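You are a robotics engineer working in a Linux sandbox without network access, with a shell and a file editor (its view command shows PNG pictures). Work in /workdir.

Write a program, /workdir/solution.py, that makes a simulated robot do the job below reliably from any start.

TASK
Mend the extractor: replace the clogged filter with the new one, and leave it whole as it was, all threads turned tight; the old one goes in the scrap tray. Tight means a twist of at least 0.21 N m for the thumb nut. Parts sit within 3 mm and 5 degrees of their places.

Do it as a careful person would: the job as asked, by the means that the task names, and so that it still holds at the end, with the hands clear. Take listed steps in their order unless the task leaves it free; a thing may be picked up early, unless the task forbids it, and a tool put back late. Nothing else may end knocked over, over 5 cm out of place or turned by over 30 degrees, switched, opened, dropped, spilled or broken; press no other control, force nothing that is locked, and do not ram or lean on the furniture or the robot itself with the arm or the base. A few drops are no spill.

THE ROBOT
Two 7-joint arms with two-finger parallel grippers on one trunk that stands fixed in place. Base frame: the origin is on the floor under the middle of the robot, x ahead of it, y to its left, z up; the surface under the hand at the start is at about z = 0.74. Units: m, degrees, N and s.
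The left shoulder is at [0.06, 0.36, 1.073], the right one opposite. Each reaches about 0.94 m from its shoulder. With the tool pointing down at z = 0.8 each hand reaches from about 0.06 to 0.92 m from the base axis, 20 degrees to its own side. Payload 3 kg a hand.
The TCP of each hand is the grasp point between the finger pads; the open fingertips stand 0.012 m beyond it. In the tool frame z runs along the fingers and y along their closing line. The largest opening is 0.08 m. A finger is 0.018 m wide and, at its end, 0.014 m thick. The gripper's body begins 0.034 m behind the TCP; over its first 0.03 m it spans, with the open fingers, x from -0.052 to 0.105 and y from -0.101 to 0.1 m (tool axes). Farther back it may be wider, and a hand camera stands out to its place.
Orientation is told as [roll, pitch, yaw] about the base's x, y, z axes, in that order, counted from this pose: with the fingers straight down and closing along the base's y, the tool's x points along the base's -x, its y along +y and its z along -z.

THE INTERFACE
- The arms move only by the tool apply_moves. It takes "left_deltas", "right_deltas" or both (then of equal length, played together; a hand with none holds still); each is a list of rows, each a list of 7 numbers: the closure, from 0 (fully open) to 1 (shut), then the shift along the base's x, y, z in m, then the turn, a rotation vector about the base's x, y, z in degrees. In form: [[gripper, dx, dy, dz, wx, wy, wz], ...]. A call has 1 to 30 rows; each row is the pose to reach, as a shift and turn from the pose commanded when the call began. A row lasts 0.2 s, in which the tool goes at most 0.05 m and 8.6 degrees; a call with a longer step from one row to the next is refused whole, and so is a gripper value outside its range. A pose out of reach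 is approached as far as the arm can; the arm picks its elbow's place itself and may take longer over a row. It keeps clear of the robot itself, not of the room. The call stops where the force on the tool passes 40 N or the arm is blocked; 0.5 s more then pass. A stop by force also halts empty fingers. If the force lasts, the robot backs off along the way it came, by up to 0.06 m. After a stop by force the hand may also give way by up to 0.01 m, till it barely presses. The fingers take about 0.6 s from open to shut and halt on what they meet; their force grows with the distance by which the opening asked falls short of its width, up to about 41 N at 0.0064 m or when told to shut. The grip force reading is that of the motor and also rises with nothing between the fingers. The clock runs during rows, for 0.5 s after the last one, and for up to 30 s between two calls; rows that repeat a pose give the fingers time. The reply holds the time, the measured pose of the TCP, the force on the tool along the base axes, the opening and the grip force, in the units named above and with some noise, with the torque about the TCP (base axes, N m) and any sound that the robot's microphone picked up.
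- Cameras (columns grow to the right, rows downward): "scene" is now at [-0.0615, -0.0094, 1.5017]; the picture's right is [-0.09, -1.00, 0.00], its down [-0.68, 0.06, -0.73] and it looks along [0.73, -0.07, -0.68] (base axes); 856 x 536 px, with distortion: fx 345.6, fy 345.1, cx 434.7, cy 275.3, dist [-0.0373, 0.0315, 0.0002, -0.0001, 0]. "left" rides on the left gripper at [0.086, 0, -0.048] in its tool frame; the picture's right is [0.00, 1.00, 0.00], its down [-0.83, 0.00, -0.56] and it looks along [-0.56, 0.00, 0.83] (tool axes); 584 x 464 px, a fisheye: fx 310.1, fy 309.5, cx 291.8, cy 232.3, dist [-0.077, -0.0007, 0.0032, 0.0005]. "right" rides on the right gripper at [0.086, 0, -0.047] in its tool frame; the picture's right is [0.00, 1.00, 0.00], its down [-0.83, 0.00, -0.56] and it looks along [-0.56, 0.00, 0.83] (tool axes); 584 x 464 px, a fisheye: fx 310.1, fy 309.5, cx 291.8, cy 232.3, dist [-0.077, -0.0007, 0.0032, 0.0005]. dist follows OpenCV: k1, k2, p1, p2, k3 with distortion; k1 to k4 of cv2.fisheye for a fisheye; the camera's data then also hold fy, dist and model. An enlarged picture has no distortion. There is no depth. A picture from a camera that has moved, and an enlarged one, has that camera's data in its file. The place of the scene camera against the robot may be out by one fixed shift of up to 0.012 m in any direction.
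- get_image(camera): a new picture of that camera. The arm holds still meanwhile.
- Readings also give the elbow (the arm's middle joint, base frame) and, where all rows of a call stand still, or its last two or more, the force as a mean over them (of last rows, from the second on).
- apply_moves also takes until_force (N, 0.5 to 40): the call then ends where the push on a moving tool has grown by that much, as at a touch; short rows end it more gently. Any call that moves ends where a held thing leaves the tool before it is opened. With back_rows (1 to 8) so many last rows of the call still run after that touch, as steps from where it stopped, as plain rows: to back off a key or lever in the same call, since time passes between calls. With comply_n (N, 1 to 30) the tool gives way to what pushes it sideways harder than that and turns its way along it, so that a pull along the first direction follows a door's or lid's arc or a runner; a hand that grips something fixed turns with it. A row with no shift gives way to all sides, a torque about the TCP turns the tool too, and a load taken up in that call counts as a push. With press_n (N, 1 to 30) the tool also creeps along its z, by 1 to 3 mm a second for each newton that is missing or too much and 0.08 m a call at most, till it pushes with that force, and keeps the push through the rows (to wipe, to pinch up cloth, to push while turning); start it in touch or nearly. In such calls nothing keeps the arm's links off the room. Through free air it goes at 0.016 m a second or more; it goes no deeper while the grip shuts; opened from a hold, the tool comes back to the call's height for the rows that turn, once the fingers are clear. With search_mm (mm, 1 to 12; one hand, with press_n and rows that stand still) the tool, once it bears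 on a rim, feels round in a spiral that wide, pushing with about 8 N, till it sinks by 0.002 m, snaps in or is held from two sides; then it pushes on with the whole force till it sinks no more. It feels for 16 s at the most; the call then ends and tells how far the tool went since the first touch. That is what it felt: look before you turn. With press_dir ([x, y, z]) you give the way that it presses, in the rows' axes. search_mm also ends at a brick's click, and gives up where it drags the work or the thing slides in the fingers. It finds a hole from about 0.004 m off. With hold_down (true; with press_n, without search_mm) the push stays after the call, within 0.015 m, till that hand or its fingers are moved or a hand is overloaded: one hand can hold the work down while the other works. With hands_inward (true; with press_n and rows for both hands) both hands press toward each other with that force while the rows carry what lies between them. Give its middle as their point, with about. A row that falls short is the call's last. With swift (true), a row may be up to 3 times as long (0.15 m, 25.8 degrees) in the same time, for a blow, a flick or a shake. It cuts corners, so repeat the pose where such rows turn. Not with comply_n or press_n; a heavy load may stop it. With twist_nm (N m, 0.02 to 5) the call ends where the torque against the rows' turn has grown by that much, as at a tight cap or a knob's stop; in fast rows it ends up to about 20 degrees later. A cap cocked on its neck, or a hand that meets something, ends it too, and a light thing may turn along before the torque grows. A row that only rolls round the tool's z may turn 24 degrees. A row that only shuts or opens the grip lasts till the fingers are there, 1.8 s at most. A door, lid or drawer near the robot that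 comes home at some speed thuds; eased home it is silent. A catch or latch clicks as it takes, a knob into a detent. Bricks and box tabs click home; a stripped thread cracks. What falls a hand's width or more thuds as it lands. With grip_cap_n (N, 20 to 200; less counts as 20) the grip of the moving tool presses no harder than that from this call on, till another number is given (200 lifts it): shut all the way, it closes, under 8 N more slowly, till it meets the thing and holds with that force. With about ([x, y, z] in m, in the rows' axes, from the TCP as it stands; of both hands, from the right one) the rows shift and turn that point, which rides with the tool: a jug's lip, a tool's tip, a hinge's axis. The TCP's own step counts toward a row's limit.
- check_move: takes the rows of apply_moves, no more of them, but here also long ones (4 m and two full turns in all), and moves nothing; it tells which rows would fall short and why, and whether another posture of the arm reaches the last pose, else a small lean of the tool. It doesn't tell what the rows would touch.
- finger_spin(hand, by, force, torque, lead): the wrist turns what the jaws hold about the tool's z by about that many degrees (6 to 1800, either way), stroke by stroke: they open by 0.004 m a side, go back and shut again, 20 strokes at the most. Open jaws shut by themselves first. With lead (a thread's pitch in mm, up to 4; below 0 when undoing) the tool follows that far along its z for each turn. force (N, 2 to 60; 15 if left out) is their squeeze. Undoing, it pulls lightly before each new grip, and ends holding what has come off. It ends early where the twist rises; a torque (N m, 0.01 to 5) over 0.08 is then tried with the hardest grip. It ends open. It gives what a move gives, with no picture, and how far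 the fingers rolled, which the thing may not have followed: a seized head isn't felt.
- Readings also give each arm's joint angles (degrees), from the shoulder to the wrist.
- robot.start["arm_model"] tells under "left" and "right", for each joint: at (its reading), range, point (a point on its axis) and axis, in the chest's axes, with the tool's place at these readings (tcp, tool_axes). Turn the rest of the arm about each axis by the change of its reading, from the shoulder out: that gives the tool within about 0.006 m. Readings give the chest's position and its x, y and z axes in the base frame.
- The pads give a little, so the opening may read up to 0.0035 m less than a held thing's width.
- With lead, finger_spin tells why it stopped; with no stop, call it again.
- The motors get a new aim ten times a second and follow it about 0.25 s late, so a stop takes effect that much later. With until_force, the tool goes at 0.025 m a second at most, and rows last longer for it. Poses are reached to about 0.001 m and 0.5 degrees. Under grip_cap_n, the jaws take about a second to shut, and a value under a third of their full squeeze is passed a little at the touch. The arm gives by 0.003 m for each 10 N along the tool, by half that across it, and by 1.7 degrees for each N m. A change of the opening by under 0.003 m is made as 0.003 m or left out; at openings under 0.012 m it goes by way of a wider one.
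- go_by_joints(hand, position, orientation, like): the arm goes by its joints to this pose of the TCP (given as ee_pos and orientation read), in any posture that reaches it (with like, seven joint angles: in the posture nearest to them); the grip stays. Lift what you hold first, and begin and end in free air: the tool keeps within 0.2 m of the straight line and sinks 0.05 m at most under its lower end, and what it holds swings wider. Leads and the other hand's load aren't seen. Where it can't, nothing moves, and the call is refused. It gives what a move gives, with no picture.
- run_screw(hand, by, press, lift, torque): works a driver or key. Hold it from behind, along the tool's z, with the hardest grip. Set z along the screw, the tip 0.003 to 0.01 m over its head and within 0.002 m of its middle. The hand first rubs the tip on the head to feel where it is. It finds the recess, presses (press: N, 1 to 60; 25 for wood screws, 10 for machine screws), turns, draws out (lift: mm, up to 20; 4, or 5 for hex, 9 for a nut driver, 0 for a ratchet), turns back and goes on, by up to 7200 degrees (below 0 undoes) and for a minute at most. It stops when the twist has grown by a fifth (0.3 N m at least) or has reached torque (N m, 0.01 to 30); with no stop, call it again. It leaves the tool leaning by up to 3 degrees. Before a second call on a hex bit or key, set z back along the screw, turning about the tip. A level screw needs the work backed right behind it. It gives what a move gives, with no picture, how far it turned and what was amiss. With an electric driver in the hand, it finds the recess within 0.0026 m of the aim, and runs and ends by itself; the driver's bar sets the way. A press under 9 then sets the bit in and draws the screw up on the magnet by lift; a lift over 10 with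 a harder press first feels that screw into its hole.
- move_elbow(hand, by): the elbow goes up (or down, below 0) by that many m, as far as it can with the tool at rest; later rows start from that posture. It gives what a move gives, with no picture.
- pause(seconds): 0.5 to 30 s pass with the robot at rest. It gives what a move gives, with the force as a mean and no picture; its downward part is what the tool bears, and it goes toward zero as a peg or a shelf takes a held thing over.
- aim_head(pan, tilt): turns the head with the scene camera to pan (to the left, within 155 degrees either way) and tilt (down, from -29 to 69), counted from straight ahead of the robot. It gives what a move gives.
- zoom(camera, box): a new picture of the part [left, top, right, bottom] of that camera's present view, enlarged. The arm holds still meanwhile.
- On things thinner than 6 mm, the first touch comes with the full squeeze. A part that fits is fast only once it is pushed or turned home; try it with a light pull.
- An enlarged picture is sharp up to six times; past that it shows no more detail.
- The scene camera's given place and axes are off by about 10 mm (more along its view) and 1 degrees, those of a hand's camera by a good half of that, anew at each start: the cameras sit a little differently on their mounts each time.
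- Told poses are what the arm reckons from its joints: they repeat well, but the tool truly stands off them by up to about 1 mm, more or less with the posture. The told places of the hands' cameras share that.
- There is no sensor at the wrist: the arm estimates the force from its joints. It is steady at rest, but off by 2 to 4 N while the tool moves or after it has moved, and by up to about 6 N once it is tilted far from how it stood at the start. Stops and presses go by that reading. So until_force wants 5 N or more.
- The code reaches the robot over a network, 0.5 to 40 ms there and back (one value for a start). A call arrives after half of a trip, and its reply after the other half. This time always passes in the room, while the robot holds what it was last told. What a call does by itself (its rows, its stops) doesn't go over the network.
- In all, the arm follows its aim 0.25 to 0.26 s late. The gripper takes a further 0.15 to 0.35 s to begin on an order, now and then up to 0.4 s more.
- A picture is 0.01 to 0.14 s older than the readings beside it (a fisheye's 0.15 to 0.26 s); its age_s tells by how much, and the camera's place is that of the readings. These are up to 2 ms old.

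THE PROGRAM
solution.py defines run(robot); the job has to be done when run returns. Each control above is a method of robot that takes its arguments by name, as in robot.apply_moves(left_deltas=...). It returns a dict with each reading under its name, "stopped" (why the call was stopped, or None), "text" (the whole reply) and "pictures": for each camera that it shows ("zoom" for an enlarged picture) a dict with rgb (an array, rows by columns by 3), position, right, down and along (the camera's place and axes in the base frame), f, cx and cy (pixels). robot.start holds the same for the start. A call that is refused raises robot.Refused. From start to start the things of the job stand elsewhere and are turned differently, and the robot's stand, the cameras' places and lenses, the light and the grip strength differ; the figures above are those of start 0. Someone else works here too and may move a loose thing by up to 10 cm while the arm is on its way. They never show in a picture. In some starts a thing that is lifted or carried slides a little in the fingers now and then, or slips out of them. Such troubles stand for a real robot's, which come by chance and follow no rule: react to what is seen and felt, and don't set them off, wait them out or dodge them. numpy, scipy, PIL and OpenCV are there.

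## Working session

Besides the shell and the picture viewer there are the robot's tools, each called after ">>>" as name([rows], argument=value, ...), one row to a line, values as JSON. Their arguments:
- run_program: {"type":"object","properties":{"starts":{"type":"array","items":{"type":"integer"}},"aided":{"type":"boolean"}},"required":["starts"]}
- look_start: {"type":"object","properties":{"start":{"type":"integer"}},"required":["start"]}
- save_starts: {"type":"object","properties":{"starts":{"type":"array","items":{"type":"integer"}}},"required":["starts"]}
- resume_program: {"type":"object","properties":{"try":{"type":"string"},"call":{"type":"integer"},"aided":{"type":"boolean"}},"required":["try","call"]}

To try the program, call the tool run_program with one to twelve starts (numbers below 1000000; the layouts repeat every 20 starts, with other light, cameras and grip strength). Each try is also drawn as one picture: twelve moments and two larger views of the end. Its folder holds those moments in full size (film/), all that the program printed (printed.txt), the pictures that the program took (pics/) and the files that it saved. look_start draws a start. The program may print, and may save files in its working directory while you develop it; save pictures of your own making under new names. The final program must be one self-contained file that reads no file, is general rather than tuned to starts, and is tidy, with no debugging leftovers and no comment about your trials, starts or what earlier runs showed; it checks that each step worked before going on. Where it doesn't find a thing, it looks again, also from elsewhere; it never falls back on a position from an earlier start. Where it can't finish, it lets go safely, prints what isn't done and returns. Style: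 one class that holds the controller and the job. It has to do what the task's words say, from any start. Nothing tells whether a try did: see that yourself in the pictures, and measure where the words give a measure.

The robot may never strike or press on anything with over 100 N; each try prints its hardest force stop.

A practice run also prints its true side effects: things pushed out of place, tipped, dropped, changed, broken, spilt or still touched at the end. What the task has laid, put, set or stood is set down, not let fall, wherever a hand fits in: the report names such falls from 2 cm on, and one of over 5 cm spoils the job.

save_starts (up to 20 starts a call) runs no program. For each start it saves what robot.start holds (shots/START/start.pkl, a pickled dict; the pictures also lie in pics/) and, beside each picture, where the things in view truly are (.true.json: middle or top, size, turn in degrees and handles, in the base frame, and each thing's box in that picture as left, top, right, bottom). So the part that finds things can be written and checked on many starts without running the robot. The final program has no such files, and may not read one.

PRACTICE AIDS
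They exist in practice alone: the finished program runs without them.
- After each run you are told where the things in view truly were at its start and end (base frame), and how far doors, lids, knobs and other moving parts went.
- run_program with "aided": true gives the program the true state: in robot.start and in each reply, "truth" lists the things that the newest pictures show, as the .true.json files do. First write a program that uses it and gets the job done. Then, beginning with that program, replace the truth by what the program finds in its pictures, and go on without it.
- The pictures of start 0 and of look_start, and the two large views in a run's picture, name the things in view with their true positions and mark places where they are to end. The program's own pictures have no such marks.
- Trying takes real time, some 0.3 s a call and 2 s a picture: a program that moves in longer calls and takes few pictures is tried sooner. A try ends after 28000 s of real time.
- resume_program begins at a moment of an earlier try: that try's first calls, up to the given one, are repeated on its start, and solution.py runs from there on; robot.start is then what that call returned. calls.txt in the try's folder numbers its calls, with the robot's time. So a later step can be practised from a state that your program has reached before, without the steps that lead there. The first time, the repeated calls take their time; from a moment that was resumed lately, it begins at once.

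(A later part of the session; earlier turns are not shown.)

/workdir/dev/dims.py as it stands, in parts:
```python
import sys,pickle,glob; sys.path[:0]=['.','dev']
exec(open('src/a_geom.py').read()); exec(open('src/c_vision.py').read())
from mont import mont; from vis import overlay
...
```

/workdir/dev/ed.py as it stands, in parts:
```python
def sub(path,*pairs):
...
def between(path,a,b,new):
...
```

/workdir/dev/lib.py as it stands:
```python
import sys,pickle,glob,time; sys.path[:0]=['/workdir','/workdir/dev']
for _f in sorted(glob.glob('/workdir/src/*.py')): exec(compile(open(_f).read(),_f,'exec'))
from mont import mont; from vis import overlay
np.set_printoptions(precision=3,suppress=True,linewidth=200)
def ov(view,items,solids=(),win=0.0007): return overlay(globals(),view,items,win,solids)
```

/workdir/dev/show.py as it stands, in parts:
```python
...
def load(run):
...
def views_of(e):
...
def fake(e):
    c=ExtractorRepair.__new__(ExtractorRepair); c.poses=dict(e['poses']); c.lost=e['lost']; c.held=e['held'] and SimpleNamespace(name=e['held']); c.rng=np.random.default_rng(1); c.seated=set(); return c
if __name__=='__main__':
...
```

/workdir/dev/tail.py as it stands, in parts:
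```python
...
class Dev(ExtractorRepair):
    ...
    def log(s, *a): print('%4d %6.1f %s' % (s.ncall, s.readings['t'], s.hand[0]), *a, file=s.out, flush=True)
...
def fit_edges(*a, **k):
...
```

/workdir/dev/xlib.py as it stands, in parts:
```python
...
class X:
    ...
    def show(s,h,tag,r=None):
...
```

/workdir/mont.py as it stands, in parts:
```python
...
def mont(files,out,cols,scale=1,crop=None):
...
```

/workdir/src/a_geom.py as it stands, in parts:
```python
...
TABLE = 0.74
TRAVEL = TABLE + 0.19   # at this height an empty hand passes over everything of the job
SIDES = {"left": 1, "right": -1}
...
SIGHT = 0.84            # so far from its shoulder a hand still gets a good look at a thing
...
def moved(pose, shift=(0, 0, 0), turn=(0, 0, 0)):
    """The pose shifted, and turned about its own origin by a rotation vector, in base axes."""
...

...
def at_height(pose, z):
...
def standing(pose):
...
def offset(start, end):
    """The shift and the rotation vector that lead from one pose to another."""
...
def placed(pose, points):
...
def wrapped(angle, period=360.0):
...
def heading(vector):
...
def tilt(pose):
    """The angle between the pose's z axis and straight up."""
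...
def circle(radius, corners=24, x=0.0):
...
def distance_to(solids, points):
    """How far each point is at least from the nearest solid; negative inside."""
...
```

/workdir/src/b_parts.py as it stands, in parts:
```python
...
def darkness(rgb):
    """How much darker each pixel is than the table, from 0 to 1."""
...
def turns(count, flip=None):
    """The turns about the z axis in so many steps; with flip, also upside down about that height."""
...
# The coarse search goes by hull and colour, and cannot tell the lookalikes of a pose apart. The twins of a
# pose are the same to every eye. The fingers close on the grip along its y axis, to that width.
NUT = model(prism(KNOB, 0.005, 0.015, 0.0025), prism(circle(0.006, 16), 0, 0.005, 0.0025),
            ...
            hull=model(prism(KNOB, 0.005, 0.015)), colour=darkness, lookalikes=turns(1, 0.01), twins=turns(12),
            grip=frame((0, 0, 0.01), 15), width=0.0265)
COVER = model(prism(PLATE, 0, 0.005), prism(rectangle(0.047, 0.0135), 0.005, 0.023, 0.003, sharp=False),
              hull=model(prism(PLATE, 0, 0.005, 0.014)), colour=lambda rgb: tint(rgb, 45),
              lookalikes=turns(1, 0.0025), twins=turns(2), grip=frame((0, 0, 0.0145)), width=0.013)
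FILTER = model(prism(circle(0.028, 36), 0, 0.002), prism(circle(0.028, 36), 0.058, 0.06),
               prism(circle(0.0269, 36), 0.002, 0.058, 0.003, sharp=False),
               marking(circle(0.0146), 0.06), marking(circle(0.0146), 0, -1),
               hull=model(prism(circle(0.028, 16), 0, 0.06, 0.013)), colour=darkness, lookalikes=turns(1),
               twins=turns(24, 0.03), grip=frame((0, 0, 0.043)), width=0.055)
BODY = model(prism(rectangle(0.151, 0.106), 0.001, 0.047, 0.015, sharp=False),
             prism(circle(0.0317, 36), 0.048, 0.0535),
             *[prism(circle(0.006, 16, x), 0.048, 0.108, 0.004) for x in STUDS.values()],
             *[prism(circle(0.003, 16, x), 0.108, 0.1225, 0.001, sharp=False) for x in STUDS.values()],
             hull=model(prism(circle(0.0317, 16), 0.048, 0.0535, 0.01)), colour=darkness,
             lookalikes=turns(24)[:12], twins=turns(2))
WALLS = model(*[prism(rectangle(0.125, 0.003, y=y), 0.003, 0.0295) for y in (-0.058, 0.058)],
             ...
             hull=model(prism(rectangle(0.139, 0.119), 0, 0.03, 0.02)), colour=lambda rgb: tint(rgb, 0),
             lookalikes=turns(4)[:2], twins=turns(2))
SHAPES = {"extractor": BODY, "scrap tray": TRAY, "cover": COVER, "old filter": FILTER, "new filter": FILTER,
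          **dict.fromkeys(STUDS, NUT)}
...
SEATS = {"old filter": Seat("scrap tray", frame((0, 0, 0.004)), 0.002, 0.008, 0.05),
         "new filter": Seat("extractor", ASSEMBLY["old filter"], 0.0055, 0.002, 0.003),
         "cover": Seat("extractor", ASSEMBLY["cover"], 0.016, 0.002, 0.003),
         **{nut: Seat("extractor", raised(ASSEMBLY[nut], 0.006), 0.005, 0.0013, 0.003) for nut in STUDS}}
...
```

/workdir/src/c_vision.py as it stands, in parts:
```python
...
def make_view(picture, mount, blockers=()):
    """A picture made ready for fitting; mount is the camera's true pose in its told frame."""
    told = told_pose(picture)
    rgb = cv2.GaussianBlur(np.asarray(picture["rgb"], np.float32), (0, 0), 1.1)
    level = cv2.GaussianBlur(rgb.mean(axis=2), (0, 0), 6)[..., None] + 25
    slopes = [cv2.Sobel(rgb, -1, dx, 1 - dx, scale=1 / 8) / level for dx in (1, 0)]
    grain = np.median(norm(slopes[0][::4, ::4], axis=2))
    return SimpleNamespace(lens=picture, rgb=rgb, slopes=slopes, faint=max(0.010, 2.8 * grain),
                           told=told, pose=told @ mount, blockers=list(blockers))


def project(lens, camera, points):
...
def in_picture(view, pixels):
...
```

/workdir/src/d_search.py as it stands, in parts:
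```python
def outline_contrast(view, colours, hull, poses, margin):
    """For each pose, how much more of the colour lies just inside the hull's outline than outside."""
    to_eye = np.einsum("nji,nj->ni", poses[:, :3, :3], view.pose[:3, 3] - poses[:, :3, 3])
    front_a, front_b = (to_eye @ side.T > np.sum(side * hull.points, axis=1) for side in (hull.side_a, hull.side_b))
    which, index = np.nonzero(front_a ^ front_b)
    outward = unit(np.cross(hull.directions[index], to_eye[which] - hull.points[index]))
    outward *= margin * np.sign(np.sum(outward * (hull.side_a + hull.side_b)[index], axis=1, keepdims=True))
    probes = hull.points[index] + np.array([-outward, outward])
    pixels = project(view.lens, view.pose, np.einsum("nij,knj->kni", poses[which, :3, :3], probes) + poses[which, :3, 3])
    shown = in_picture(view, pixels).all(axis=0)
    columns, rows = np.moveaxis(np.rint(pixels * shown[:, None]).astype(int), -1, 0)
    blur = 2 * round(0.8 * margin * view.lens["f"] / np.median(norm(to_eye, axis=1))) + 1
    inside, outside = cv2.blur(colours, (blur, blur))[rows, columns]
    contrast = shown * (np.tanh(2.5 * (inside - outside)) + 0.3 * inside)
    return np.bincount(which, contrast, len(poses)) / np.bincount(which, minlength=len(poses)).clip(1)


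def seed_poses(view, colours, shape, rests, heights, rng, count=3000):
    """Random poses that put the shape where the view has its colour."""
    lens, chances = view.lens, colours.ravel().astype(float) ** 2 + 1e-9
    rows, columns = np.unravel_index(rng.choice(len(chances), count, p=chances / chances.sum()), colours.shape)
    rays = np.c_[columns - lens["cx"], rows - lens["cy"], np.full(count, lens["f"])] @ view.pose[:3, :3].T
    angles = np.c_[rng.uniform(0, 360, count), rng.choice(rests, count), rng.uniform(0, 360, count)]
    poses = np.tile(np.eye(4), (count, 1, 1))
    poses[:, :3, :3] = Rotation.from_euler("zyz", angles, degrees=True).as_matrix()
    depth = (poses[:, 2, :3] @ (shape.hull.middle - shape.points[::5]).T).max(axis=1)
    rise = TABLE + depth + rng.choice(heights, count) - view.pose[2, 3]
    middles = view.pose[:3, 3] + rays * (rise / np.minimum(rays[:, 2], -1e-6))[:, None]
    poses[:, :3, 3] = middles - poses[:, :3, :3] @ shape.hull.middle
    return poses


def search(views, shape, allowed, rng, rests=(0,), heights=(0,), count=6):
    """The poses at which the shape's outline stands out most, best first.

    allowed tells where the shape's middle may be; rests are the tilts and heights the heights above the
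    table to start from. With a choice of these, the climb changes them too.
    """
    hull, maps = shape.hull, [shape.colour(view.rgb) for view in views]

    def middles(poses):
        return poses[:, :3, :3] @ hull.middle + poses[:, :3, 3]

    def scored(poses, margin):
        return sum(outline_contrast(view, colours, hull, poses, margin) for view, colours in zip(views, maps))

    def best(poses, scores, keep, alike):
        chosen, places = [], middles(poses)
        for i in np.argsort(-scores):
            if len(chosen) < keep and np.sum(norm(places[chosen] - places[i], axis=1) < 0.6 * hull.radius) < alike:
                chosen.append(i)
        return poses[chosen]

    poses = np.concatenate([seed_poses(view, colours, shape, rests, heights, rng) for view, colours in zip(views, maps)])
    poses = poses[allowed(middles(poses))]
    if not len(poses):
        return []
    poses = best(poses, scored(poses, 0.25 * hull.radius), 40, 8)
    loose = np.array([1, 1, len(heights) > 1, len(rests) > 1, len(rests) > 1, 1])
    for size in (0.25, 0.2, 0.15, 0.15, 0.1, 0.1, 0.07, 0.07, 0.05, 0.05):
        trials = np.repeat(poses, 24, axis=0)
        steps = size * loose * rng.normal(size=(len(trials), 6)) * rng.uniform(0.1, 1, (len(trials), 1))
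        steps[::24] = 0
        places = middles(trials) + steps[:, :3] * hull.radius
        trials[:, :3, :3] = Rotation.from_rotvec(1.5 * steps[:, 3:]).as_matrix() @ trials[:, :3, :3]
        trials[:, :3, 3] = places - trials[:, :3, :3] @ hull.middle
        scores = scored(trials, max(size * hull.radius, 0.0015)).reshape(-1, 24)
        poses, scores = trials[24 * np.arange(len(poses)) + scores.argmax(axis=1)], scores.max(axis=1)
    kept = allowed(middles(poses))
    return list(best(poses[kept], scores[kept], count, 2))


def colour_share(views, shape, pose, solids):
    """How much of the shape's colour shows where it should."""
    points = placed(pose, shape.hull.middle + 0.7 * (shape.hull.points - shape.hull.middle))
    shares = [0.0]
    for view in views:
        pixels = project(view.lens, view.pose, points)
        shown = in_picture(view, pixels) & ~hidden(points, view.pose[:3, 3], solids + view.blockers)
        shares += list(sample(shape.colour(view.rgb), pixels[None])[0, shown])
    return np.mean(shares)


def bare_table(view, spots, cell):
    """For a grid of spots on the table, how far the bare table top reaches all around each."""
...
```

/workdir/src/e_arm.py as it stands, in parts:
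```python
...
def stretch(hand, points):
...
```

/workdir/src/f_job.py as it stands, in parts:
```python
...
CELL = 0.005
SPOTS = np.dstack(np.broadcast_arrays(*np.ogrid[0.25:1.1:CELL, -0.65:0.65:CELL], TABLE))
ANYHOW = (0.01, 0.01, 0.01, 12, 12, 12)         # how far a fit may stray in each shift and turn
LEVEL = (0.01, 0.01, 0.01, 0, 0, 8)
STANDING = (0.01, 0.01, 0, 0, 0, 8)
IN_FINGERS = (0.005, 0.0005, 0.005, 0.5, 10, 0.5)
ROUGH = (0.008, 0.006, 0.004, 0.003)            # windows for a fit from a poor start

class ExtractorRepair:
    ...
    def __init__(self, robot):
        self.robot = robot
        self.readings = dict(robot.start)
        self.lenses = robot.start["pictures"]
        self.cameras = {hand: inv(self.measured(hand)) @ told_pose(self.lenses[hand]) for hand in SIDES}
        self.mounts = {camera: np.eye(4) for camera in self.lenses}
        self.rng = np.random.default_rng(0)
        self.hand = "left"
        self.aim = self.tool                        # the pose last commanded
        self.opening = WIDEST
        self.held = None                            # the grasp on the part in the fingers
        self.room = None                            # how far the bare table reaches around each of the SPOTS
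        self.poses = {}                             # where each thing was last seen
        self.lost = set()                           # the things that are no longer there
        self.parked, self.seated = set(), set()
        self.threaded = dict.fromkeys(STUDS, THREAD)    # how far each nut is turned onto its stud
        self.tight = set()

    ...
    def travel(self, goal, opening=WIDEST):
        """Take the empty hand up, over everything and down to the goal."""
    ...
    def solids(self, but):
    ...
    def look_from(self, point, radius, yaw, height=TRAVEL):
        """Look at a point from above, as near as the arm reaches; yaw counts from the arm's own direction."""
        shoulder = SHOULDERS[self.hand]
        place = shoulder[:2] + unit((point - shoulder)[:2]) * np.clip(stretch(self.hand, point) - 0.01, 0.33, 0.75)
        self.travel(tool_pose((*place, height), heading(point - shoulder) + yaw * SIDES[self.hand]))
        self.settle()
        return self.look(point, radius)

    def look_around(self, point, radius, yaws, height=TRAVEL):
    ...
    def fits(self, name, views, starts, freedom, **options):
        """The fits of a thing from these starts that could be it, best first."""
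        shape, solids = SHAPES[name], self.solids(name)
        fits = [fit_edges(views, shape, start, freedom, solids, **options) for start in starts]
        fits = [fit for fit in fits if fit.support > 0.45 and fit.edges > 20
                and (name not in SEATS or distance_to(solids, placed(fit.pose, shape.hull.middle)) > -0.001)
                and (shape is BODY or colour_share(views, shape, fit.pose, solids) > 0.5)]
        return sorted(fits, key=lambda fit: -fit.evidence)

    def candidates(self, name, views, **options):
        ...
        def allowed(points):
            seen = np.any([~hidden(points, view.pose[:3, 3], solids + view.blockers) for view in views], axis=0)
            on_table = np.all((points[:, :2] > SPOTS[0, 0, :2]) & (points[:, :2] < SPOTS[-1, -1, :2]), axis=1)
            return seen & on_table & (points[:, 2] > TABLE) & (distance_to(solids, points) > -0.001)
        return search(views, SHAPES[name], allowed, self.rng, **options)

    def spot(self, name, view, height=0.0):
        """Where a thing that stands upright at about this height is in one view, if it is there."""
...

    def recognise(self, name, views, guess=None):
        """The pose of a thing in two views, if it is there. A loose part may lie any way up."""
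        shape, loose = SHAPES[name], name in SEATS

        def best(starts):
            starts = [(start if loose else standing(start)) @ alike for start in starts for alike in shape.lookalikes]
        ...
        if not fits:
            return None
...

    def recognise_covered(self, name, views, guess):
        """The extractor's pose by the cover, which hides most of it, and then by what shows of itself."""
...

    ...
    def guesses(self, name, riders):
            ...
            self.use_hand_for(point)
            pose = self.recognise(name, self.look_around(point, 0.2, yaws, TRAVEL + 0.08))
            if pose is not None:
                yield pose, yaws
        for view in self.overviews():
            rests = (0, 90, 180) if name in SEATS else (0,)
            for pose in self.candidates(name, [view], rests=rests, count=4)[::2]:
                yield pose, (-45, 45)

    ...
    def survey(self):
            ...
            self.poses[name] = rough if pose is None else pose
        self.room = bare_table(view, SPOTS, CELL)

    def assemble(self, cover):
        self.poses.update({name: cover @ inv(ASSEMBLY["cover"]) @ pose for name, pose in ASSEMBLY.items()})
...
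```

```bash
cd /workdir; cat > dev/t4.py <<'E'
import sys; sys.path.insert(0,'dev')
from show import *
S=load('021_start207/')
def pleats(rgb):
    shade=np.log(rgb.max(axis=2)+10)
    size=max(5,rgb.shape[0]//80)|1
    rough=cv2.morphologyEx(shade,cv2.MORPH_CLOSE,np.ones((size,size)))-cv2.morphologyEx(shade,cv2.MORPH_OPEN,np.ones((size,size)))
    return np.maximum(darkness(rgb),np.clip((rough-2*np.median(rough))/0.08,0,1))
ims=[]
for n in (62,65,67):
    for v in views_of(S[n]):
        ims+= [v.rgb.astype(np.uint8)[...,::-1].copy(), cv2.cvtColor((pleats(v.rgb)*255).astype(np.uint8),cv2.COLOR_GRAY2BGR)]
mont(ims,'/workdir/pics/m1.png',4,0.6)
print([ (n,e['kind'],e['name']) for n,e in S.items() if e['kind']=='spot'], views_of(S[62])[0].rgb.shape)
E
python3 dev/t4.py
```

```text
[(1, 'spot', 'cover'), (2, 'spot', 'scrap tray'), (3, 'spot', 'new filter'), (4, 'spot', 'cover'), (5, 'spot', 'cover'), (6, 'spot', 'scrap tray'), (7, 'spot', 'new filter')] (584, 584, 3)
```

View /workdir/pics/m1.png

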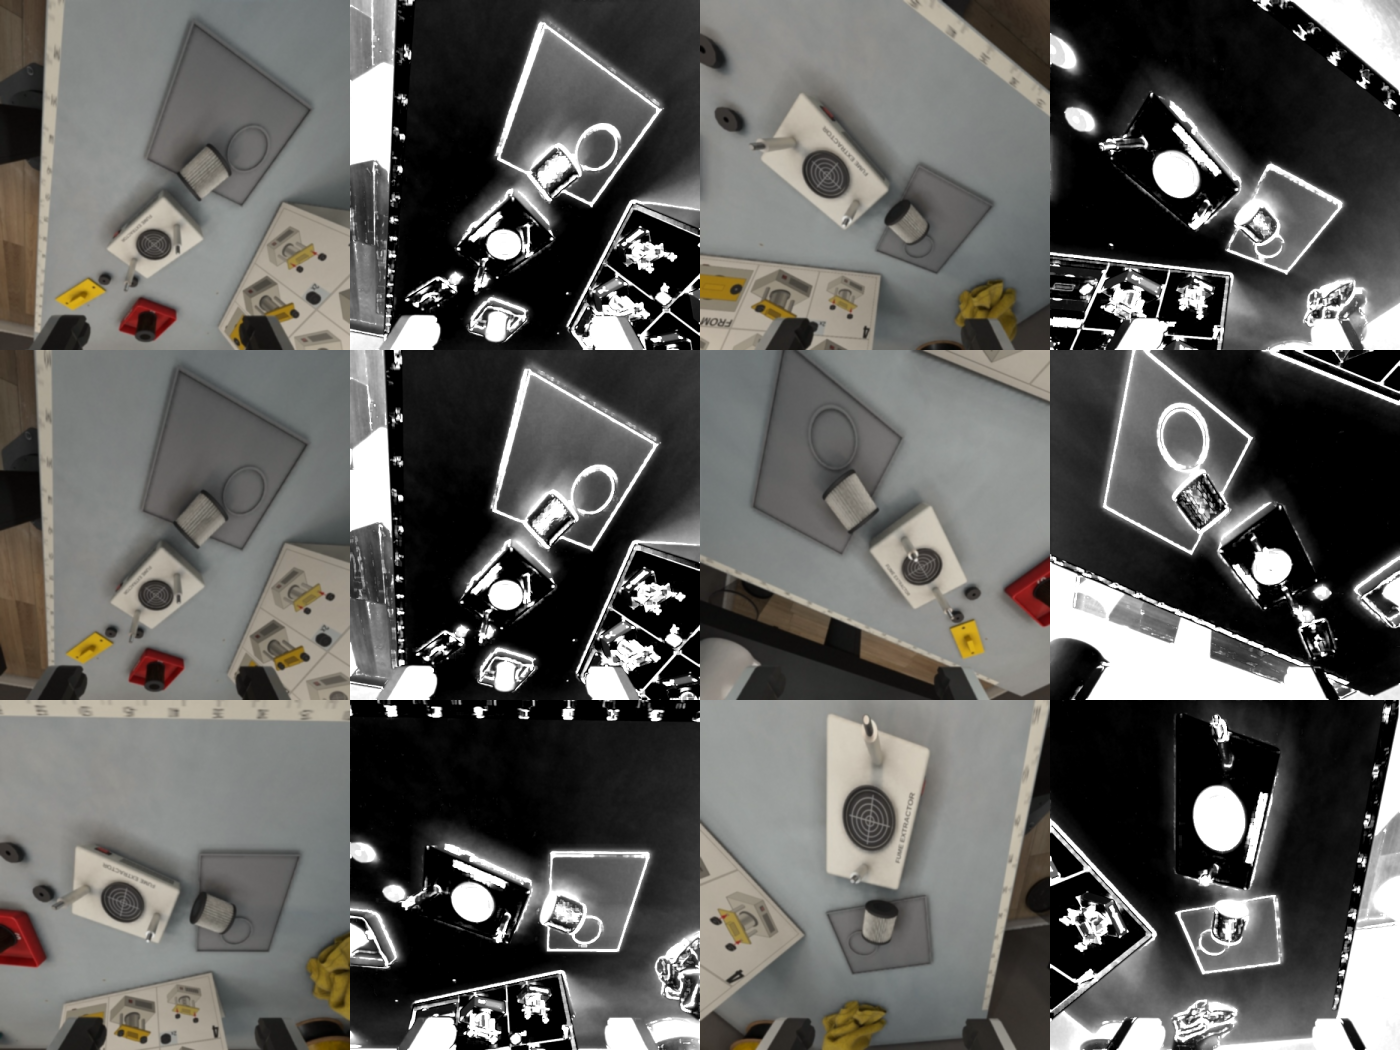

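```bash
cd /workdir; cat > dev/mkset.py <<'E'
# collect stored views of loose parts with their true middles
import sys,re; sys.path.insert(0,'dev')
from show import *
out=[]
for f in sorted(glob.glob('runs/0[12]*/trace.txt')):
    if f<'runs/016': continue
    run=f[5:-10]
    try: S=load(run+'/')
    except Exception as e: continue
    pend=[]
    for l in open(f).read().split('\n'):
        m=re.search(r'recog (.*?) #(\d+) ',l)
        if m: pend.append(int(m.group(2)))
        e=re.search(r'located (.*) err \[(.*?)\] true yaw \S+ tilt (\S+)',l)
        if e and pend:
            last=S[pend[-1]]; err=np.array(e.group(2).split(),float)/1000; name=e.group(1)
            if name in SEATS and last['pose'] is not None and last['name']==name and (norm(err)<0.02 or 'filter' in name):
                mid=placed(last['pose'],SHAPES[name].middle)-err
                for n in pend:
                    x=S[n]
                    if x['name']!=name: continue
                    vs=views_of(x) if (x['guess'] is None or float(e.group(3))>3 or n%5==0) else None
                    if vs and all(in_picture(v,project(v.lens,v.pose,mid)) for v in vs) and (x['guess'] is None or norm(placed(x['guess'],SHAPES[name].middle)-mid)<0.02):
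                        out.append(dict(x,run=run,mid=mid,tilt=float(e.group(3)),wide=x['guess'] is None))
            pend=[]
import collections; print(collections.Counter((x['name'],x['wide'],x['tilt']>3) for x in out))
pickle.dump(out,open('dev/set.pkl','wb'))
E
python3 dev/mkset.py
```

```text
Counter({('second nut', False, False): 27, ('first nut', False, False): 19, ('new filter', True, True): 16, ('old filter', False, False): 15, ('new filter', False, False): 11, ('second nut', False, True): 9, ('cover', False, False): 6, ('second nut', True, False): 6, ('cover', True, False): 6, ('first nut', True, False): 3, ('second nut', True, True): 3, ('first nut', False, True): 3, ('old filter', True, True): 2, ('old filter', False, True): 2, ('old filter', True, False): 2, ('first nut', True, True): 2, ('new filter', True, False): 1, ('cover', True, True): 1, ('cover', False, True): 1, ('new filter', False, True): 1})
```

```bash
cd /workdir; cat > dev/t5.py <<'E'
import sys; sys.path.insert(0,'dev')
from show import *
import collections
D=pickle.load(open('dev/set.pkl','rb')); R=collections.defaultdict(list); t0=time.process_time(); N=0
for x in D:
    if len(sys.argv)>1 and not any(k in x['name'] for k in sys.argv[1].split(',')): continue
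    if not x['wide'] and x['tilt']<3 and x['n']%15: continue
    c=fake(x); vs=views_of(x); name=x['name']; shape=SHAPES[name]; N+=1
    st=sorted(glob.glob('runs/%s/state*.pkl'%x['run']))[0]; c.room=pickle.load(open(st,'rb'))['room']
    anyhow = dict(rests=(0, 0, 30, 60, 90, 90, 120, 150, 180), heights=np.arange(-0.04, 0.13, 0.004).clip(0))
    starts=[s@a for s in c.candidates(name,vs,**anyhow) for a in shape.lookalikes]
    fits=c.fits(name,vs,starts,ANYHOW)
    ok=[norm(placed(f.pose,shape.middle)-x['mid'])<0.014 for f in fits]
    R[name.split()[-1] if 'nut' in name else name,'wide' if x['wide'] else 'near'].append(('%d:%.2f'%(ok.index(True),fits[ok.index(True)].support)) if any(ok) else 'X(%s#%d)'%(x['run'][-3:],x['n']))
for k,v in sorted(R.items()): print(k,' '.join(v))
print((time.process_time()-t0)/N)
E
python3 dev/t5.py
```

```text
('cover', 'near') 0:0.84 0:0.79 0:0.88 0:0.86
('cover', 'wide') 0:0.87 0:0.89 0:0.92 0:0.90 0:0.85 0:0.85 0:0.84
('new filter', 'near') 0:0.85 0:0.88
('new filter', 'wide') 0:0.71 X(207#62) X(207#65) X(207#67) X(207#103) X(207#136) X(207#138) X(207#145) X(207#147) X(207#149) X(207#168) X(207#170) X(207#176) X(207#183) X(207#185) X(207#202) 0:0.95
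('nut', 'near') 0:0.96 0:0.96 0:0.92 0:0.93 0:0.96 0:0.92 0:0.96 0:0.97 0:0.95 0:0.94 0:0.95 0:0.97 0:0.95 0:0.78 0:0.91 0:0.91 0:0.78 0:0.91 0:0.96 0:0.87 0:0.84 0:0.71 0:0.67 0:0.86 0:0.86 0:0.97 0:0.71 0:0.97
('nut', 'wide') 0:0.70 0:0.96 0:0.94 0:0.91 0:0.93 0:0.78 0:0.97 0:0.91 0:0.66 2:0.69 0:0.71 0:0.59 0:0.96 0:0.79
('old filter', 'near') 0:0.85 0:0.81 0:0.83 0:0.79 0:0.77 0:0.80 0:0.79 0:0.64
('old filter', 'wide') 0:0.93 0:0.82 0:0.98 0:0.92
0.8388762432857144
```

```bash
cd /workdir; cp -r src /tmp/src_021; cat dev/ed.py; python3 - <<'E'
import sys; sys.path.insert(0,'dev')
from ed import *
sub('src/c_vision.py','''    return SimpleNamespace(lens=picture''','''    return SimpleNamespace(lens=picture''')
sub('src/d_search.py',
'''def outline_contrast(view, colours, hull, poses, margin):
    """For each pose, how much more of the colour lies just inside the hull's outline than outside."""
''','''def edge_distances(view):
    """For each of eight directions, how far each pixel is from an edge that faces that way."""
    slope_x, slope_y = (slope.mean(axis=2) for slope in view.slopes)
    faint, facing = np.hypot(slope_x, slope_y) < view.faint, heading((slope_x, slope_y))
    return np.array([cv2.distanceTransform(np.uint8(faint | (abs(wrapped(facing - angle, 180)) > 18)), cv2.DIST_L2, 3)
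                     for angle in np.arange(0, 180, 22.5)])


def outline_scores(view, colours, distances, hull, poses, margin):
    """For each pose, how much of the hull's outline runs along edges, with more of the colour inside than outside."""
''',
'''    contrast = shown * (np.tanh(2.5 * (inside - outside)) + 0.3 * inside)
    return np.bincount(which, contrast, len(poses))''','''    across = pixels[1] - pixels[0]
    to_edge = distances[np.rint(heading(across.T) / 22.5).astype(int) % 8, sum(rows) // 2, sum(columns) // 2]
    scores = np.tanh(2.5 * (inside - outside)) + 0.3 * inside + EDGE * (1 - 2 * to_edge / norm(across, axis=1)).clip(0)
    return np.bincount(which, shown * scores, len(poses))''',
'''    hull, maps = shape.hull, [shape.colour(view.rgb) for view in views]
''','''    hull, maps = shape.hull, [(view, shape.colour(view.rgb), edge_distances(view)) for view in views]
''',
'''sum(outline_contrast(view, colours, hull, poses, margin) for view, colours in zip(views, maps))''',
'''sum(outline_scores(*seen, hull, poses, margin) for seen in maps)''',
'''for view, colours in zip(views, maps)])''','''for view, colours, _ in maps])''',
'''def colour_share(views, shape, pose, solids):
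    """How much of the shape's colour shows where it should."""
''','''def has_colour(views, shape, pose, solids):
    """Whether the shape's colour shows where it should. Of a filter, only the ends need to be dark."""
''','''    return np.mean(shares)
''','''    return np.mean(shares) >= 0.5 * (pose[2, 2] ** 2 if shape is FILTER else shape is not BODY)
''')
sub('src/f_job.py','''(shape is BODY or colour_share(views, shape, fit.pose, solids) > 0.5)''','''has_colour(views, shape, fit.pose, solids)''')
E
echo "import os; EDGE=float(os.environ.get('EDGE',2))" >> dev/lib.py
(EDGE=0 python3 dev/t5.py filter > /tmp/a; EDGE=1 python3 dev/t5.py filter >> /tmp/a) & (EDGE=2 python3 dev/t5.py filter > /tmp/b; EDGE=5 python3 dev/t5.py filter >> /tmp/b); wait; cat /tmp/a /tmp/b
```

```text
def sub(path,*pairs):
    path='/workdir/'+path; s=open(path).read()
    for a,b in zip(pairs[::2],pairs[1::2]):
        assert s.count(a)==1,(s.count(a),a)
        s=s.replace(a,b)
    open(path,'w').write(s)
def between(path,a,b,new):
    path='/workdir/'+path; s=open(path).read(); i=s.index(a); j=s.index(b,i+1); open(path,'w').write(s[:i]+new+s[j:])
('new filter', 'near') 0:0.85 0:0.88
('new filter', 'wide') 0:0.71 X(207#62) X(207#65) X(207#67) X(207#103) X(207#136) X(207#138) X(207#145) X(207#147) X(207#149) X(207#168) X(207#170) X(207#176) X(207#183) X(207#185) X(207#202) 0:0.95
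('old filter', 'near') 0:0.85 0:0.81 0:0.83 0:0.79 0:0.77 0:0.80 0:0.79 0:0.64
('old filter', 'wide') 0:0.93 0:0.82 0:0.98 0:0.92
1.0884719552258064
('new filter', 'near') 0:0.84 0:0.90
('new filter', 'wide') 0:0.91 X(207#62) X(207#65) X(207#67) X(207#103) X(207#136) X(207#138) X(207#145) X(207#147) X(207#149) X(207#168) X(207#170) X(207#176) X(207#183) X(207#185) X(207#202) 0:0.95
('old filter', 'near') 0:0.87 0:0.80 0:0.83 0:0.78 0:0.77 0:0.79 0:0.78 0:0.65
('old filter', 'wide') 0:0.92 0:0.76 0:0.98 0:0.94
1.2316365194516128
('new filter', 'near') 0:0.84 0:0.88
('new filter', 'wide') 0:0.91 X(207#62) X(207#65) X(207#67) X(207#103) X(207#136) X(207#138) X(207#145) X(207#147) 0:0.90 X(207#168) X(207#170) X(207#176) X(207#183) X(207#185) X(207#202) 0:0.95
('old filter', 'near') 0:0.85 0:0.82 0:0.84 0:0.77 0:0.78 0:0.78 0:0.79 0:0.63
('old filter', 'wide') 0:0.96 0:0.74 0:0.98 0:0.94
1.1107882049032256
('new filter', 'near') 0:0.85 0:0.89
('new filter', 'wide') 0:0.92 X(207#62) X(207#65) 0:0.86 X(207#103) X(207#136) X(207#138) 0:0.82 X(207#147) 0:0.90 0:0.68 X(207#170) 0:0.86 X(207#183) 0:0.83 0:0.56 0:0.96
('old filter', 'near') 0:0.86 0:0.82 0:0.82 0:0.78 0:0.79 0:0.78 0:0.79 0:0.67
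('old filter', 'wide') 0:0.93 0:0.78 0:0.98 0:0.94
1.257177341516129
```

```bash
cd /workdir; python3 - <<'E'
import sys; sys.path.insert(0,'dev')
from ed import *
sub('src/d_search.py','rng, count=3000):','rng, count=COUNT):','** 2 + 1e-9','** POWER + FLOOR','hull.radius), 40, 8)','hull.radius), KEEP, ALIKE)')
sub('dev/lib.py',"for _f in","import os\nfor _k,_v in dict(EDGE=2,COUNT=3000,POWER=2,FLOOR=1e-9,KEEP=40,ALIKE=8).items(): globals()[_k]=eval(os.environ.get(_k,str(_v)))\nfor _f in","import os; EDGE=float(os.environ.get('EDGE',2))","")
sub('dev/t5.py',"'X(%s#%d)'%(x['run'][-3:],x['n'])","'X%d'%x['n']")
E
t(){ echo "$@ $(env "$@" python3 dev/t5.py 'new filter' | tail -2 | cut -d')' -f2| tr '\n' ' ')"; }
(t EDGE=4 COUNT=15000 POWER=1; t EDGE=4 COUNT=15000 POWER=1 KEEP=80 ALIKE=4; t EDGE=10 COUNT=15000 POWER=1 KEEP=80 ALIKE=4) > /tmp/a & (t EDGE=4 COUNT=3000 POWER=1 KEEP=80 ALIKE=4; t EDGE=2 COUNT=15000 POWER=1 KEEP=80 ALIKE=4;  t EDGE=4 COUNT=15000 POWER=2 FLOOR=0.05 KEEP=80 ALIKE=4) > /tmp/b; wait; cat /tmp/a /tmp/b
```

```text
EDGE=4 COUNT=15000 POWER=1  0:0.92 X62 X65 X67 0:0.82 0:0.83 X138 0:0.82 X147 0:0.89 3:0.47 X170 0:0.91 0:0.90 0:0.86 0:0.90 0:0.95 3.9825046868947367 
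EDGE=4 COUNT=15000 POWER=1 KEEP=80 ALIKE=4  0:0.93 0:0.70 X65 0:0.86 0:0.62 0:0.85 X138 0:0.78 0:0.75 0:0.90 0:0.88 X170 0:0.55 0:0.89 0:0.86 0:0.66 0:0.94 5.005046456157895 
EDGE=10 COUNT=15000 POWER=1 KEEP=80 ALIKE=4  0:0.93 0:0.78 0:0.60 1:0.53 X103 0:0.82 X138 0:0.83 X147 0:0.60 0:0.89 0:0.85 0:0.91 0:0.90 0:0.84 1:0.52 0:0.96 4.61163664831579 
EDGE=4 COUNT=3000 POWER=1 KEEP=80 ALIKE=4  0:0.92 X62 0:0.57 0:0.55 0:0.80 0:0.82 0:0.70 0:0.56 0:0.71 0:0.54 0:0.59 0:0.54 0:0.52 0:0.88 X185 0:0.88 0:0.95 2.135214815736842 
EDGE=2 COUNT=15000 POWER=1 KEEP=80 ALIKE=4  0:0.92 X62 X65 X67 X103 X136 X138 0:0.72 X147 0:0.89 0:0.88 X170 X176 X183 0:0.84 X202 0:0.95 5.004738989789474 
EDGE=4 COUNT=15000 POWER=2 FLOOR=0.05 KEEP=80 ALIKE=4  0:0.91 0:0.69 X65 0:0.86 0:0.63 X136 0:0.76 0:0.83 0:0.74 0:0.91 0:0.89 0:0.63 0:0.87 0:0.87 0:0.80 0:0.88 0:0.96 4.988021384578947 
```

```bash
cd /workdir; python3 - <<'E'
import sys; sys.path.insert(0,'dev')
from show import *
for d in sorted(glob.glob('runs/02*'))+sorted(glob.glob('runs/016*')):
    s=pickle.load(open(sorted(glob.glob(d+'/state*.pkl'),key=lambda f:int(f.split('state')[1][:-4]))[0],'rb'))
    P=SPOTS[s['room']>0]; print(d[5:],P.min(0)[:2],P.max(0)[:2],'new',s['poses']['new filter'][:2,3],'tray',s['poses']['scrap tray'][:2,3],'ext',s['poses']['extractor'][:2,3])
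E
```

```text
020_start200 [ 0.445 -0.625] [1.1   0.645] new [0.679 0.226] tray [ 0.67  -0.219] ext [0.768 0.024]
020_start201 [ 0.45  -0.525] [1.1   0.645] new [0.737 0.312] tray [ 0.659 -0.115] ext [0.755 0.1  ]
020_start202 [ 0.395 -0.575] [1.1   0.645] new [0.66  0.277] tray [ 0.61  -0.167] ext [0.748 0.062]
020_start203 [ 0.355 -0.56 ] [1.1   0.645] new [0.625 0.324] tray [ 0.643 -0.171] ext [0.639 0.093]
020_start205 [ 0.435 -0.64 ] [1.1   0.645] new [0.655 0.209] tray [ 0.724 -0.214] ext [0.667 0.002]
020_start206 [ 0.5  -0.65] [1.1  0.55] new [0.741 0.098] tray [ 0.78  -0.349] ext [ 0.673 -0.105]
020_start211 [ 0.44  -0.535] [1.1   0.645] new [0.635 0.336] tray [ 0.724 -0.136] ext [0.785 0.125]
020_start213 [ 0.29 -0.59] [1.08  0.645] new [0.51 0.31] tray [ 0.593 -0.186] ext [0.451 0.012]
021_start207 [ 0.34 -0.57] [1.1   0.645] new [0.553 0.249] tray [ 0.649 -0.198] ext [0.562 0.086]
021_start208 [ 0.295 -0.65 ] [1.085 0.62 ] new [0.602 0.167] tray [ 0.581 -0.279] ext [0.653 0.022]
021_start209 [ 0.385 -0.65 ] [1.1  0.58] new [0.658 0.179] tray [ 0.696 -0.318] ext [ 0.588 -0.117]
021_start210 [ 0.35 -0.57] [1.1   0.645] new [0.561 0.276] tray [ 0.644 -0.187] ext [0.508 0.089]
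016_start0 [ 0.445 -0.65 ] [1.1   0.645] new [0.691 0.222] tray [ 0.673 -0.212] ext [0.768 0.025]
016_start11 [ 0.45  -0.515] [1.1   0.645] new [0.645 0.333] tray [ 0.738 -0.127] ext [0.786 0.127]
016_start13 [ 0.295 -0.57 ] [1.075 0.645] new [0.511 0.309] tray [ 0.599 -0.18 ] ext [0.452 0.011]
016_start4 [ 0.44 -0.61] [1.1   0.645] new [0.674 0.203] tray [ 0.733 -0.217] ext [ 0.607 -0.007]
```

```bash
cd /workdir; python3 - <<'E'
import sys; sys.path.insert(0,'dev')
from ed import *
sub('src/f_job.py',
'''ROUGH = (0.008''','''TUMBLED = dict(rests=(0, 0, 30, 60, 90, 90, 120, 150, 180), heights=np.arange(-0.08, 0.13, 0.004).clip(0))
ROUGH = (0.008''',
'''        self.poses = {}                             # where each''','''        self.corners = SPOTS[[0, -1], [0, -1], :2]  # of the table, as far as it is known
        self.poses = {}                             # where each''',
'''0.33, 0.75)
        self.travel(''','''0.33, 0.75)
        place[1] = np.clip(place[1], *self.corners[:, 1] + [0.18, -0.18])
        self.travel(''',
'''            on_table = np.all((points[:, :2] > SPOTS[0, 0, :2]) & (points[:, :2] < SPOTS[-1, -1, :2]), axis=1)
            return seen & on_table & (points[:, 2] > TABLE) & (distance_to(solids, points) > -0.001)
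''','''            on_table = np.all((points[:, :2] > self.corners[0]) & (points[:, :2] < self.corners[1]), axis=1)
            in_sight = np.min([stretch(hand, points) for hand in SIDES], axis=0) < SIGHT + 0.04
            return seen & on_table & in_sight & (points[:, 2] > TABLE) & (distance_to(solids, points) > -0.001)
''',
'''        self.room = bare_table(view, SPOTS, CELL)
''','''        self.room = bare_table(view, SPOTS, CELL)
        self.corners = np.percentile(SPOTS[self.room > 0, :2], [0, 100], axis=0)
''',
'''            pose = self.recognise(name, self.look_around(point, 0.2, yaws, TRAVEL + 0.08))
            if pose is not None:
                yield pose, yaws
''','''            fits = self.matches(name, self.look_around(point, 0.2, yaws, TRAVEL + 0.08))
            for pose in spread_out(SHAPES[name], [fit.pose for fit in fits], 2):
                yield pose, yaws
''',
'''            for pose in self.candidates(name, [view], rests=rests, count=4)[::2]:''','''            for pose in spread_out(SHAPES[name], self.candidates(name, [view], rests=rests), 2):''')
between('src/f_job.py','    def recognise(self','    def recognise_covered','''    def matches(self, name, views, guess=None):
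        """The fits of a thing in two views from a guess, or else from a search. A loose part may lie any way up."""
        shape, loose = SHAPES[name], name in SEATS
        starts = self.candidates(name, views, **(TUMBLED if loose else {})) if guess is None else [guess]
        starts = [(start if loose else standing(start)) @ alike for start in starts for alike in shape.lookalikes]
        return self.fits(name, views, starts, ANYHOW if loose else STANDING)

    def recognise(self, name, views, guess):
        """The exact pose of a thing in two close views, if it is there."""
        shape, fits = SHAPES[name], self.matches(name, views, guess)
        if not fits or fits[0].support < shape.proof + 0.1:
            fits += self.matches(name, views)
        if not fits:
            return None
        pose, freedom = max(fits, key=lambda fit: fit.evidence).pose, ANYHOW
        askew = np.degrees(np.cross(pose[:3, 2], [0, 0, np.sign(pose[2, 2])]))
        if norm(askew) < 3:
            pose, freedom = moved(pose, turn=askew), LEVEL if name in SEATS else STANDING
        fit = max((fit_edges(views, shape, moved(pose, (*aside, 0)), freedom, self.solids(name), (0.0015, 0.001, 0.001))
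                   for aside in [(0, 0), *circle(0.002, 5)]), key=lambda fit: fit.evidence)
        if fit.support < shape.proof:
            return None
        return at_height(fit.pose, TABLE) if tilt(fit.pose) < 1 and abs(fit.pose[2, 3] - TABLE) < 0.0025 else fit.pose

''')
sub('src/b_parts.py',
'''width=0.0265)''','''width=0.0265, proof=0.68)''','''width=0.013)''','''width=0.013, proof=0.6)''','''width=0.055)''','''width=0.055, proof=0.58)''',
'''lookalikes=turns(24)[:12], twins=turns(2))''','''lookalikes=turns(24)[:12], twins=turns(2), proof=0.45)''',
'''lookalikes=turns(4)[:2], twins=turns(2))''','''lookalikes=turns(4)[:2], twins=turns(2), proof=0.55)''',
'''# pose are the same to every eye. The fingers close on the grip along its y axis, to that width.''',
'''# pose are the same to every eye. The fingers close on the grip along its y axis, to that width. A thing
# counts as found where the share of its edges that show is at least its proof.''')
between('src/d_search.py','    def best(poses','    poses = np.concatenate','')
sub('src/d_search.py','def search(views','''def spread_out(shape, poses, count, alike=1):
    """The first so many of the poses, with no more than a few alike at one place."""
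    chosen, places = [], np.zeros((0, 3))
    for pose in poses:
        place = placed(pose, shape.middle)
        if np.sum(norm(places - place, axis=1) < 0.6 * shape.radius) < alike:
            chosen, places = [*chosen, pose], np.vstack([places, place])
        if len(chosen) == count:
            break
    return chosen


def search(views''',
'''best(poses, scored(poses, 0.25 * hull.radius), KEEP, ALIKE)''','''np.array(spread_out(hull, poses[np.argsort(-scored(poses, 0.25 * hull.radius))], KEEP, ALIKE))''',
'''    kept = allowed(middles(poses))
    return list(best(poses[kept], scores[kept], count, 2))''','''    poses = poses[np.argsort(-scores)]
    return spread_out(hull, poses[allowed(middles(poses))], 8, 2)''',', count=6):','):')
E
t(){ echo "$@"; env "$@" python3 dev/t5.py; }
t EDGE=4 COUNT=8000 POWER=2 FLOOR=0.03 KEEP=80 ALIKE=4 > /tmp/a & t EDGE=5 COUNT=8000 POWER=1 FLOOR=0.01 KEEP=80 ALIKE=5 > /tmp/b; wait; cat /tmp/a /tmp/b
```

```text
EDGE=4 COUNT=8000 POWER=2 FLOOR=0.03 KEEP=80 ALIKE=4
EDGE=5 COUNT=8000 POWER=1 FLOOR=0.01 KEEP=80 ALIKE=5Traceback (most recent call last):
  File "/workdir/dev/t5.py", line 11, in <module>
    starts=[s@a for s in c.candidates(name,vs,**anyhow) for a in shape.lookalikes]
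                         ~~~~~~~~~~~~^^^^^^^^^^^^^^^^^^
  File "/workdir/src/f_job.py", line 282, in candidates
    return search(views, SHAPES[name], allowed, self.rng, **options)
  File "/workdir/src/d_search.py", line 70, in search
    poses = poses[allowed(middles(poses))]
                  ~~~~~~~^^^^^^^^^^^^^^^^
  File "/workdir/src/f_job.py", line 279, in allowed
    on_table = np.all((points[:, :2] > self.corners[0]) & (points[:, :2] < self.corners[1]), axis=1)
                                       ^^^^^^^^^^^^
AttributeError: 'ExtractorRepair' object has no attribute 'corners'
Traceback (most recent call last):
  File "/workdir/dev/t5.py", line 11, in <module>
    starts=[s@a for s in c.candidates(name,vs,**anyhow) for a in shape.lookalikes]
                         ~~~~~~~~~~~~^^^^^^^^^^^^^^^^^^
  File "/workdir/src/f_job.py", line 282, in candidates
    return search(views, SHAPES[name], allowed, self.rng, **options)
  File "/workdir/src/d_search.py", line 70, in search
    poses = poses[allowed(middles(poses))]
                  ~~~~~~~^^^^^^^^^^^^^^^^
  File "/workdir/src/f_job.py", line 279, in allowed
    on_table = np.all((points[:, :2] > self.corners[0]) & (points[:, :2] < self.corners[1]), axis=1)
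                                       ^^^^^^^^^^^^
AttributeError: 'ExtractorRepair' object has no attribute 'corners'
```

```bash
cd /workdir; python3 - <<'E'
import sys; sys.path.insert(0,'dev')
from ed import *
sub('dev/show.py',"c.seated=set();","c.seated=set(); c.corners=SPOTS[[0,-1],[0,-1],:2];")
between('dev/t5.py',"    anyhow =","    ok=","    c.corners=np.percentile(SPOTS[c.room>0,:2],[0,100],axis=0); fits=c.matches(name,vs)\n")
E
cat > dev/t6.py <<'E'
import sys; sys.path.insert(0,'dev')
from show import *
bad=[];N=0
for d in sorted(glob.glob('runs/0[2-9]*'))+sorted(glob.glob('runs/016*')):
    if not os.path.exists(d+'/views.pkl'): continue
    for n,e in load(d[5:]+'/').items():
        if e['kind']!='spot' or e['pose'] is None or n>5: continue
        N+=1; p=fake(e).spot(e['name'],views_of(e)[0],0.108*(e['name']=='cover'))
        if p is None or norm(offset(p,e['pose'])[0][:2])>0.012: bad.append((d[5:],n,e['name'],None if p is None else offset(p,e['pose'])[0]))
print(N,bad)
E
t(){ echo "$@"; env "$@" python3 dev/t5.py; env "$@" python3 dev/t6.py; }
t EDGE=4 COUNT=8000 POWER=2 FLOOR=0.03 KEEP=80 ALIKE=4 > /tmp/a & t EDGE=5 COUNT=8000 POWER=1 FLOOR=0.01 KEEP=80 ALIKE=5 > /tmp/b; wait; cat /tmp/a /tmp/b
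```

```text
EDGE=4 COUNT=8000 POWER=2 FLOOR=0.03 KEEP=80 ALIKE=4
('cover', 'near') 0:0.84 0:0.79 0:0.88 0:0.87
('cover', 'wide') 0:0.87 0:0.88 0:0.93 0:0.89 0:0.86 0:0.85 0:0.84
('new filter', 'near') 0:0.85 0:0.89
('new filter', 'wide') 0:0.92 X62 0:0.57 2:0.54 X103 0:0.83 0:0.65 X145 0:0.75 0:0.91 0:0.89 0:0.85 X176 0:0.90 0:0.86 0:0.66 0:0.95
('nut', 'near') 0:0.96 0:0.96 0:0.92 0:0.95 0:0.96 0:0.93 0:0.96 0:0.97 0:0.97 0:0.95 0:0.95 0:0.97 0:0.97 0:0.80 0:0.92 0:0.91 0:0.79 0:0.92 0:0.96 0:0.91 0:0.92 0:0.83 0:0.84 0:0.88 0:0.88 0:0.97 0:0.82 0:0.97
('nut', 'wide') 0:0.89 0:0.95 0:0.94 0:0.93 0:0.83 0:0.79 0:0.96 0:0.97 0:0.62 1:0.48 0:0.72 0:0.71 0:0.93 0:0.79
('old filter', 'near') 0:0.86 0:0.82 0:0.85 0:0.78 0:0.78 0:0.78 0:0.78 0:0.68
('old filter', 'wide') 0:0.95 0:0.75 0:0.98 0:0.93
2.9269343536785715
79 [('020_start206', 1, 'cover', None), ('020_start206', 2, 'scrap tray', array([-0.014,  0.003,  0.013])), ('020_start206', 4, 'cover', array([ 0.013,  0.005, -0.001])), ('016_start0', 1, 'cover', None), ('016_start11', 1, 'cover', None), ('016_start4', 5, 'cover', array([ 0.011, -0.009, -0.   ]))]
EDGE=5 COUNT=8000 POWER=1 FLOOR=0.01 KEEP=80 ALIKE=5
('cover', 'near') 0:0.84 0:0.80 0:0.88 0:0.86
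('cover', 'wide') 0:0.87 0:0.88 0:0.92 0:0.88 0:0.85 0:0.84 0:0.84
('new filter', 'near') 0:0.84 0:0.89
('new filter', 'wide') 0:0.92 0:0.56 0:0.60 3:0.49 2:0.51 0:0.80 X138 0:0.58 X147 0:0.90 0:0.90 0:0.52 0:0.57 0:0.58 0:0.59 0:0.88 0:0.95
('nut', 'near') 0:0.96 0:0.96 0:0.93 0:0.94 0:0.96 0:0.93 0:0.97 0:0.97 0:0.97 0:0.94 0:0.96 0:0.97 0:0.97 0:0.79 0:0.92 0:0.92 0:0.77 0:0.90 0:0.96 0:0.91 0:0.92 0:0.84 0:0.82 0:0.85 0:0.89 0:0.97 0:0.82 0:0.97
('nut', 'wide') 0:0.71 0:0.95 0:0.94 0:0.88 0:0.83 0:0.78 0:0.96 0:0.93 0:0.60 1:0.58 0:0.73 0:0.74 0:0.93 0:0.76
('old filter', 'near') 0:0.83 0:0.82 0:0.81 0:0.78 0:0.77 0:0.80 0:0.78 0:0.66
('old filter', 'wide') 0:0.93 0:0.75 0:0.98 0:0.92
2.951486733190476
79 [('020_start203', 5, 'scrap tray', array([-0.012,  0.004,  0.016])), ('020_start206', 1, 'cover', array([-0.122, -0.462, -0.001])), ('020_start206', 2, 'scrap tray', array([-0.014,  0.003,  0.013])), ('020_start206', 4, 'cover', array([ 0.013,  0.005, -0.001])), ('020_start206', 5, 'cover', array([0.012, 0.005, 0.   ])), ('020_start211', 1, 'cover', array([-0.001,  0.024,  0.   ])), ('016_start0', 1, 'cover', None), ('016_start11', 1, 'cover', None), ('016_start4', 5, 'cover', array([ 0.011, -0.009, -0.   ]))]
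```

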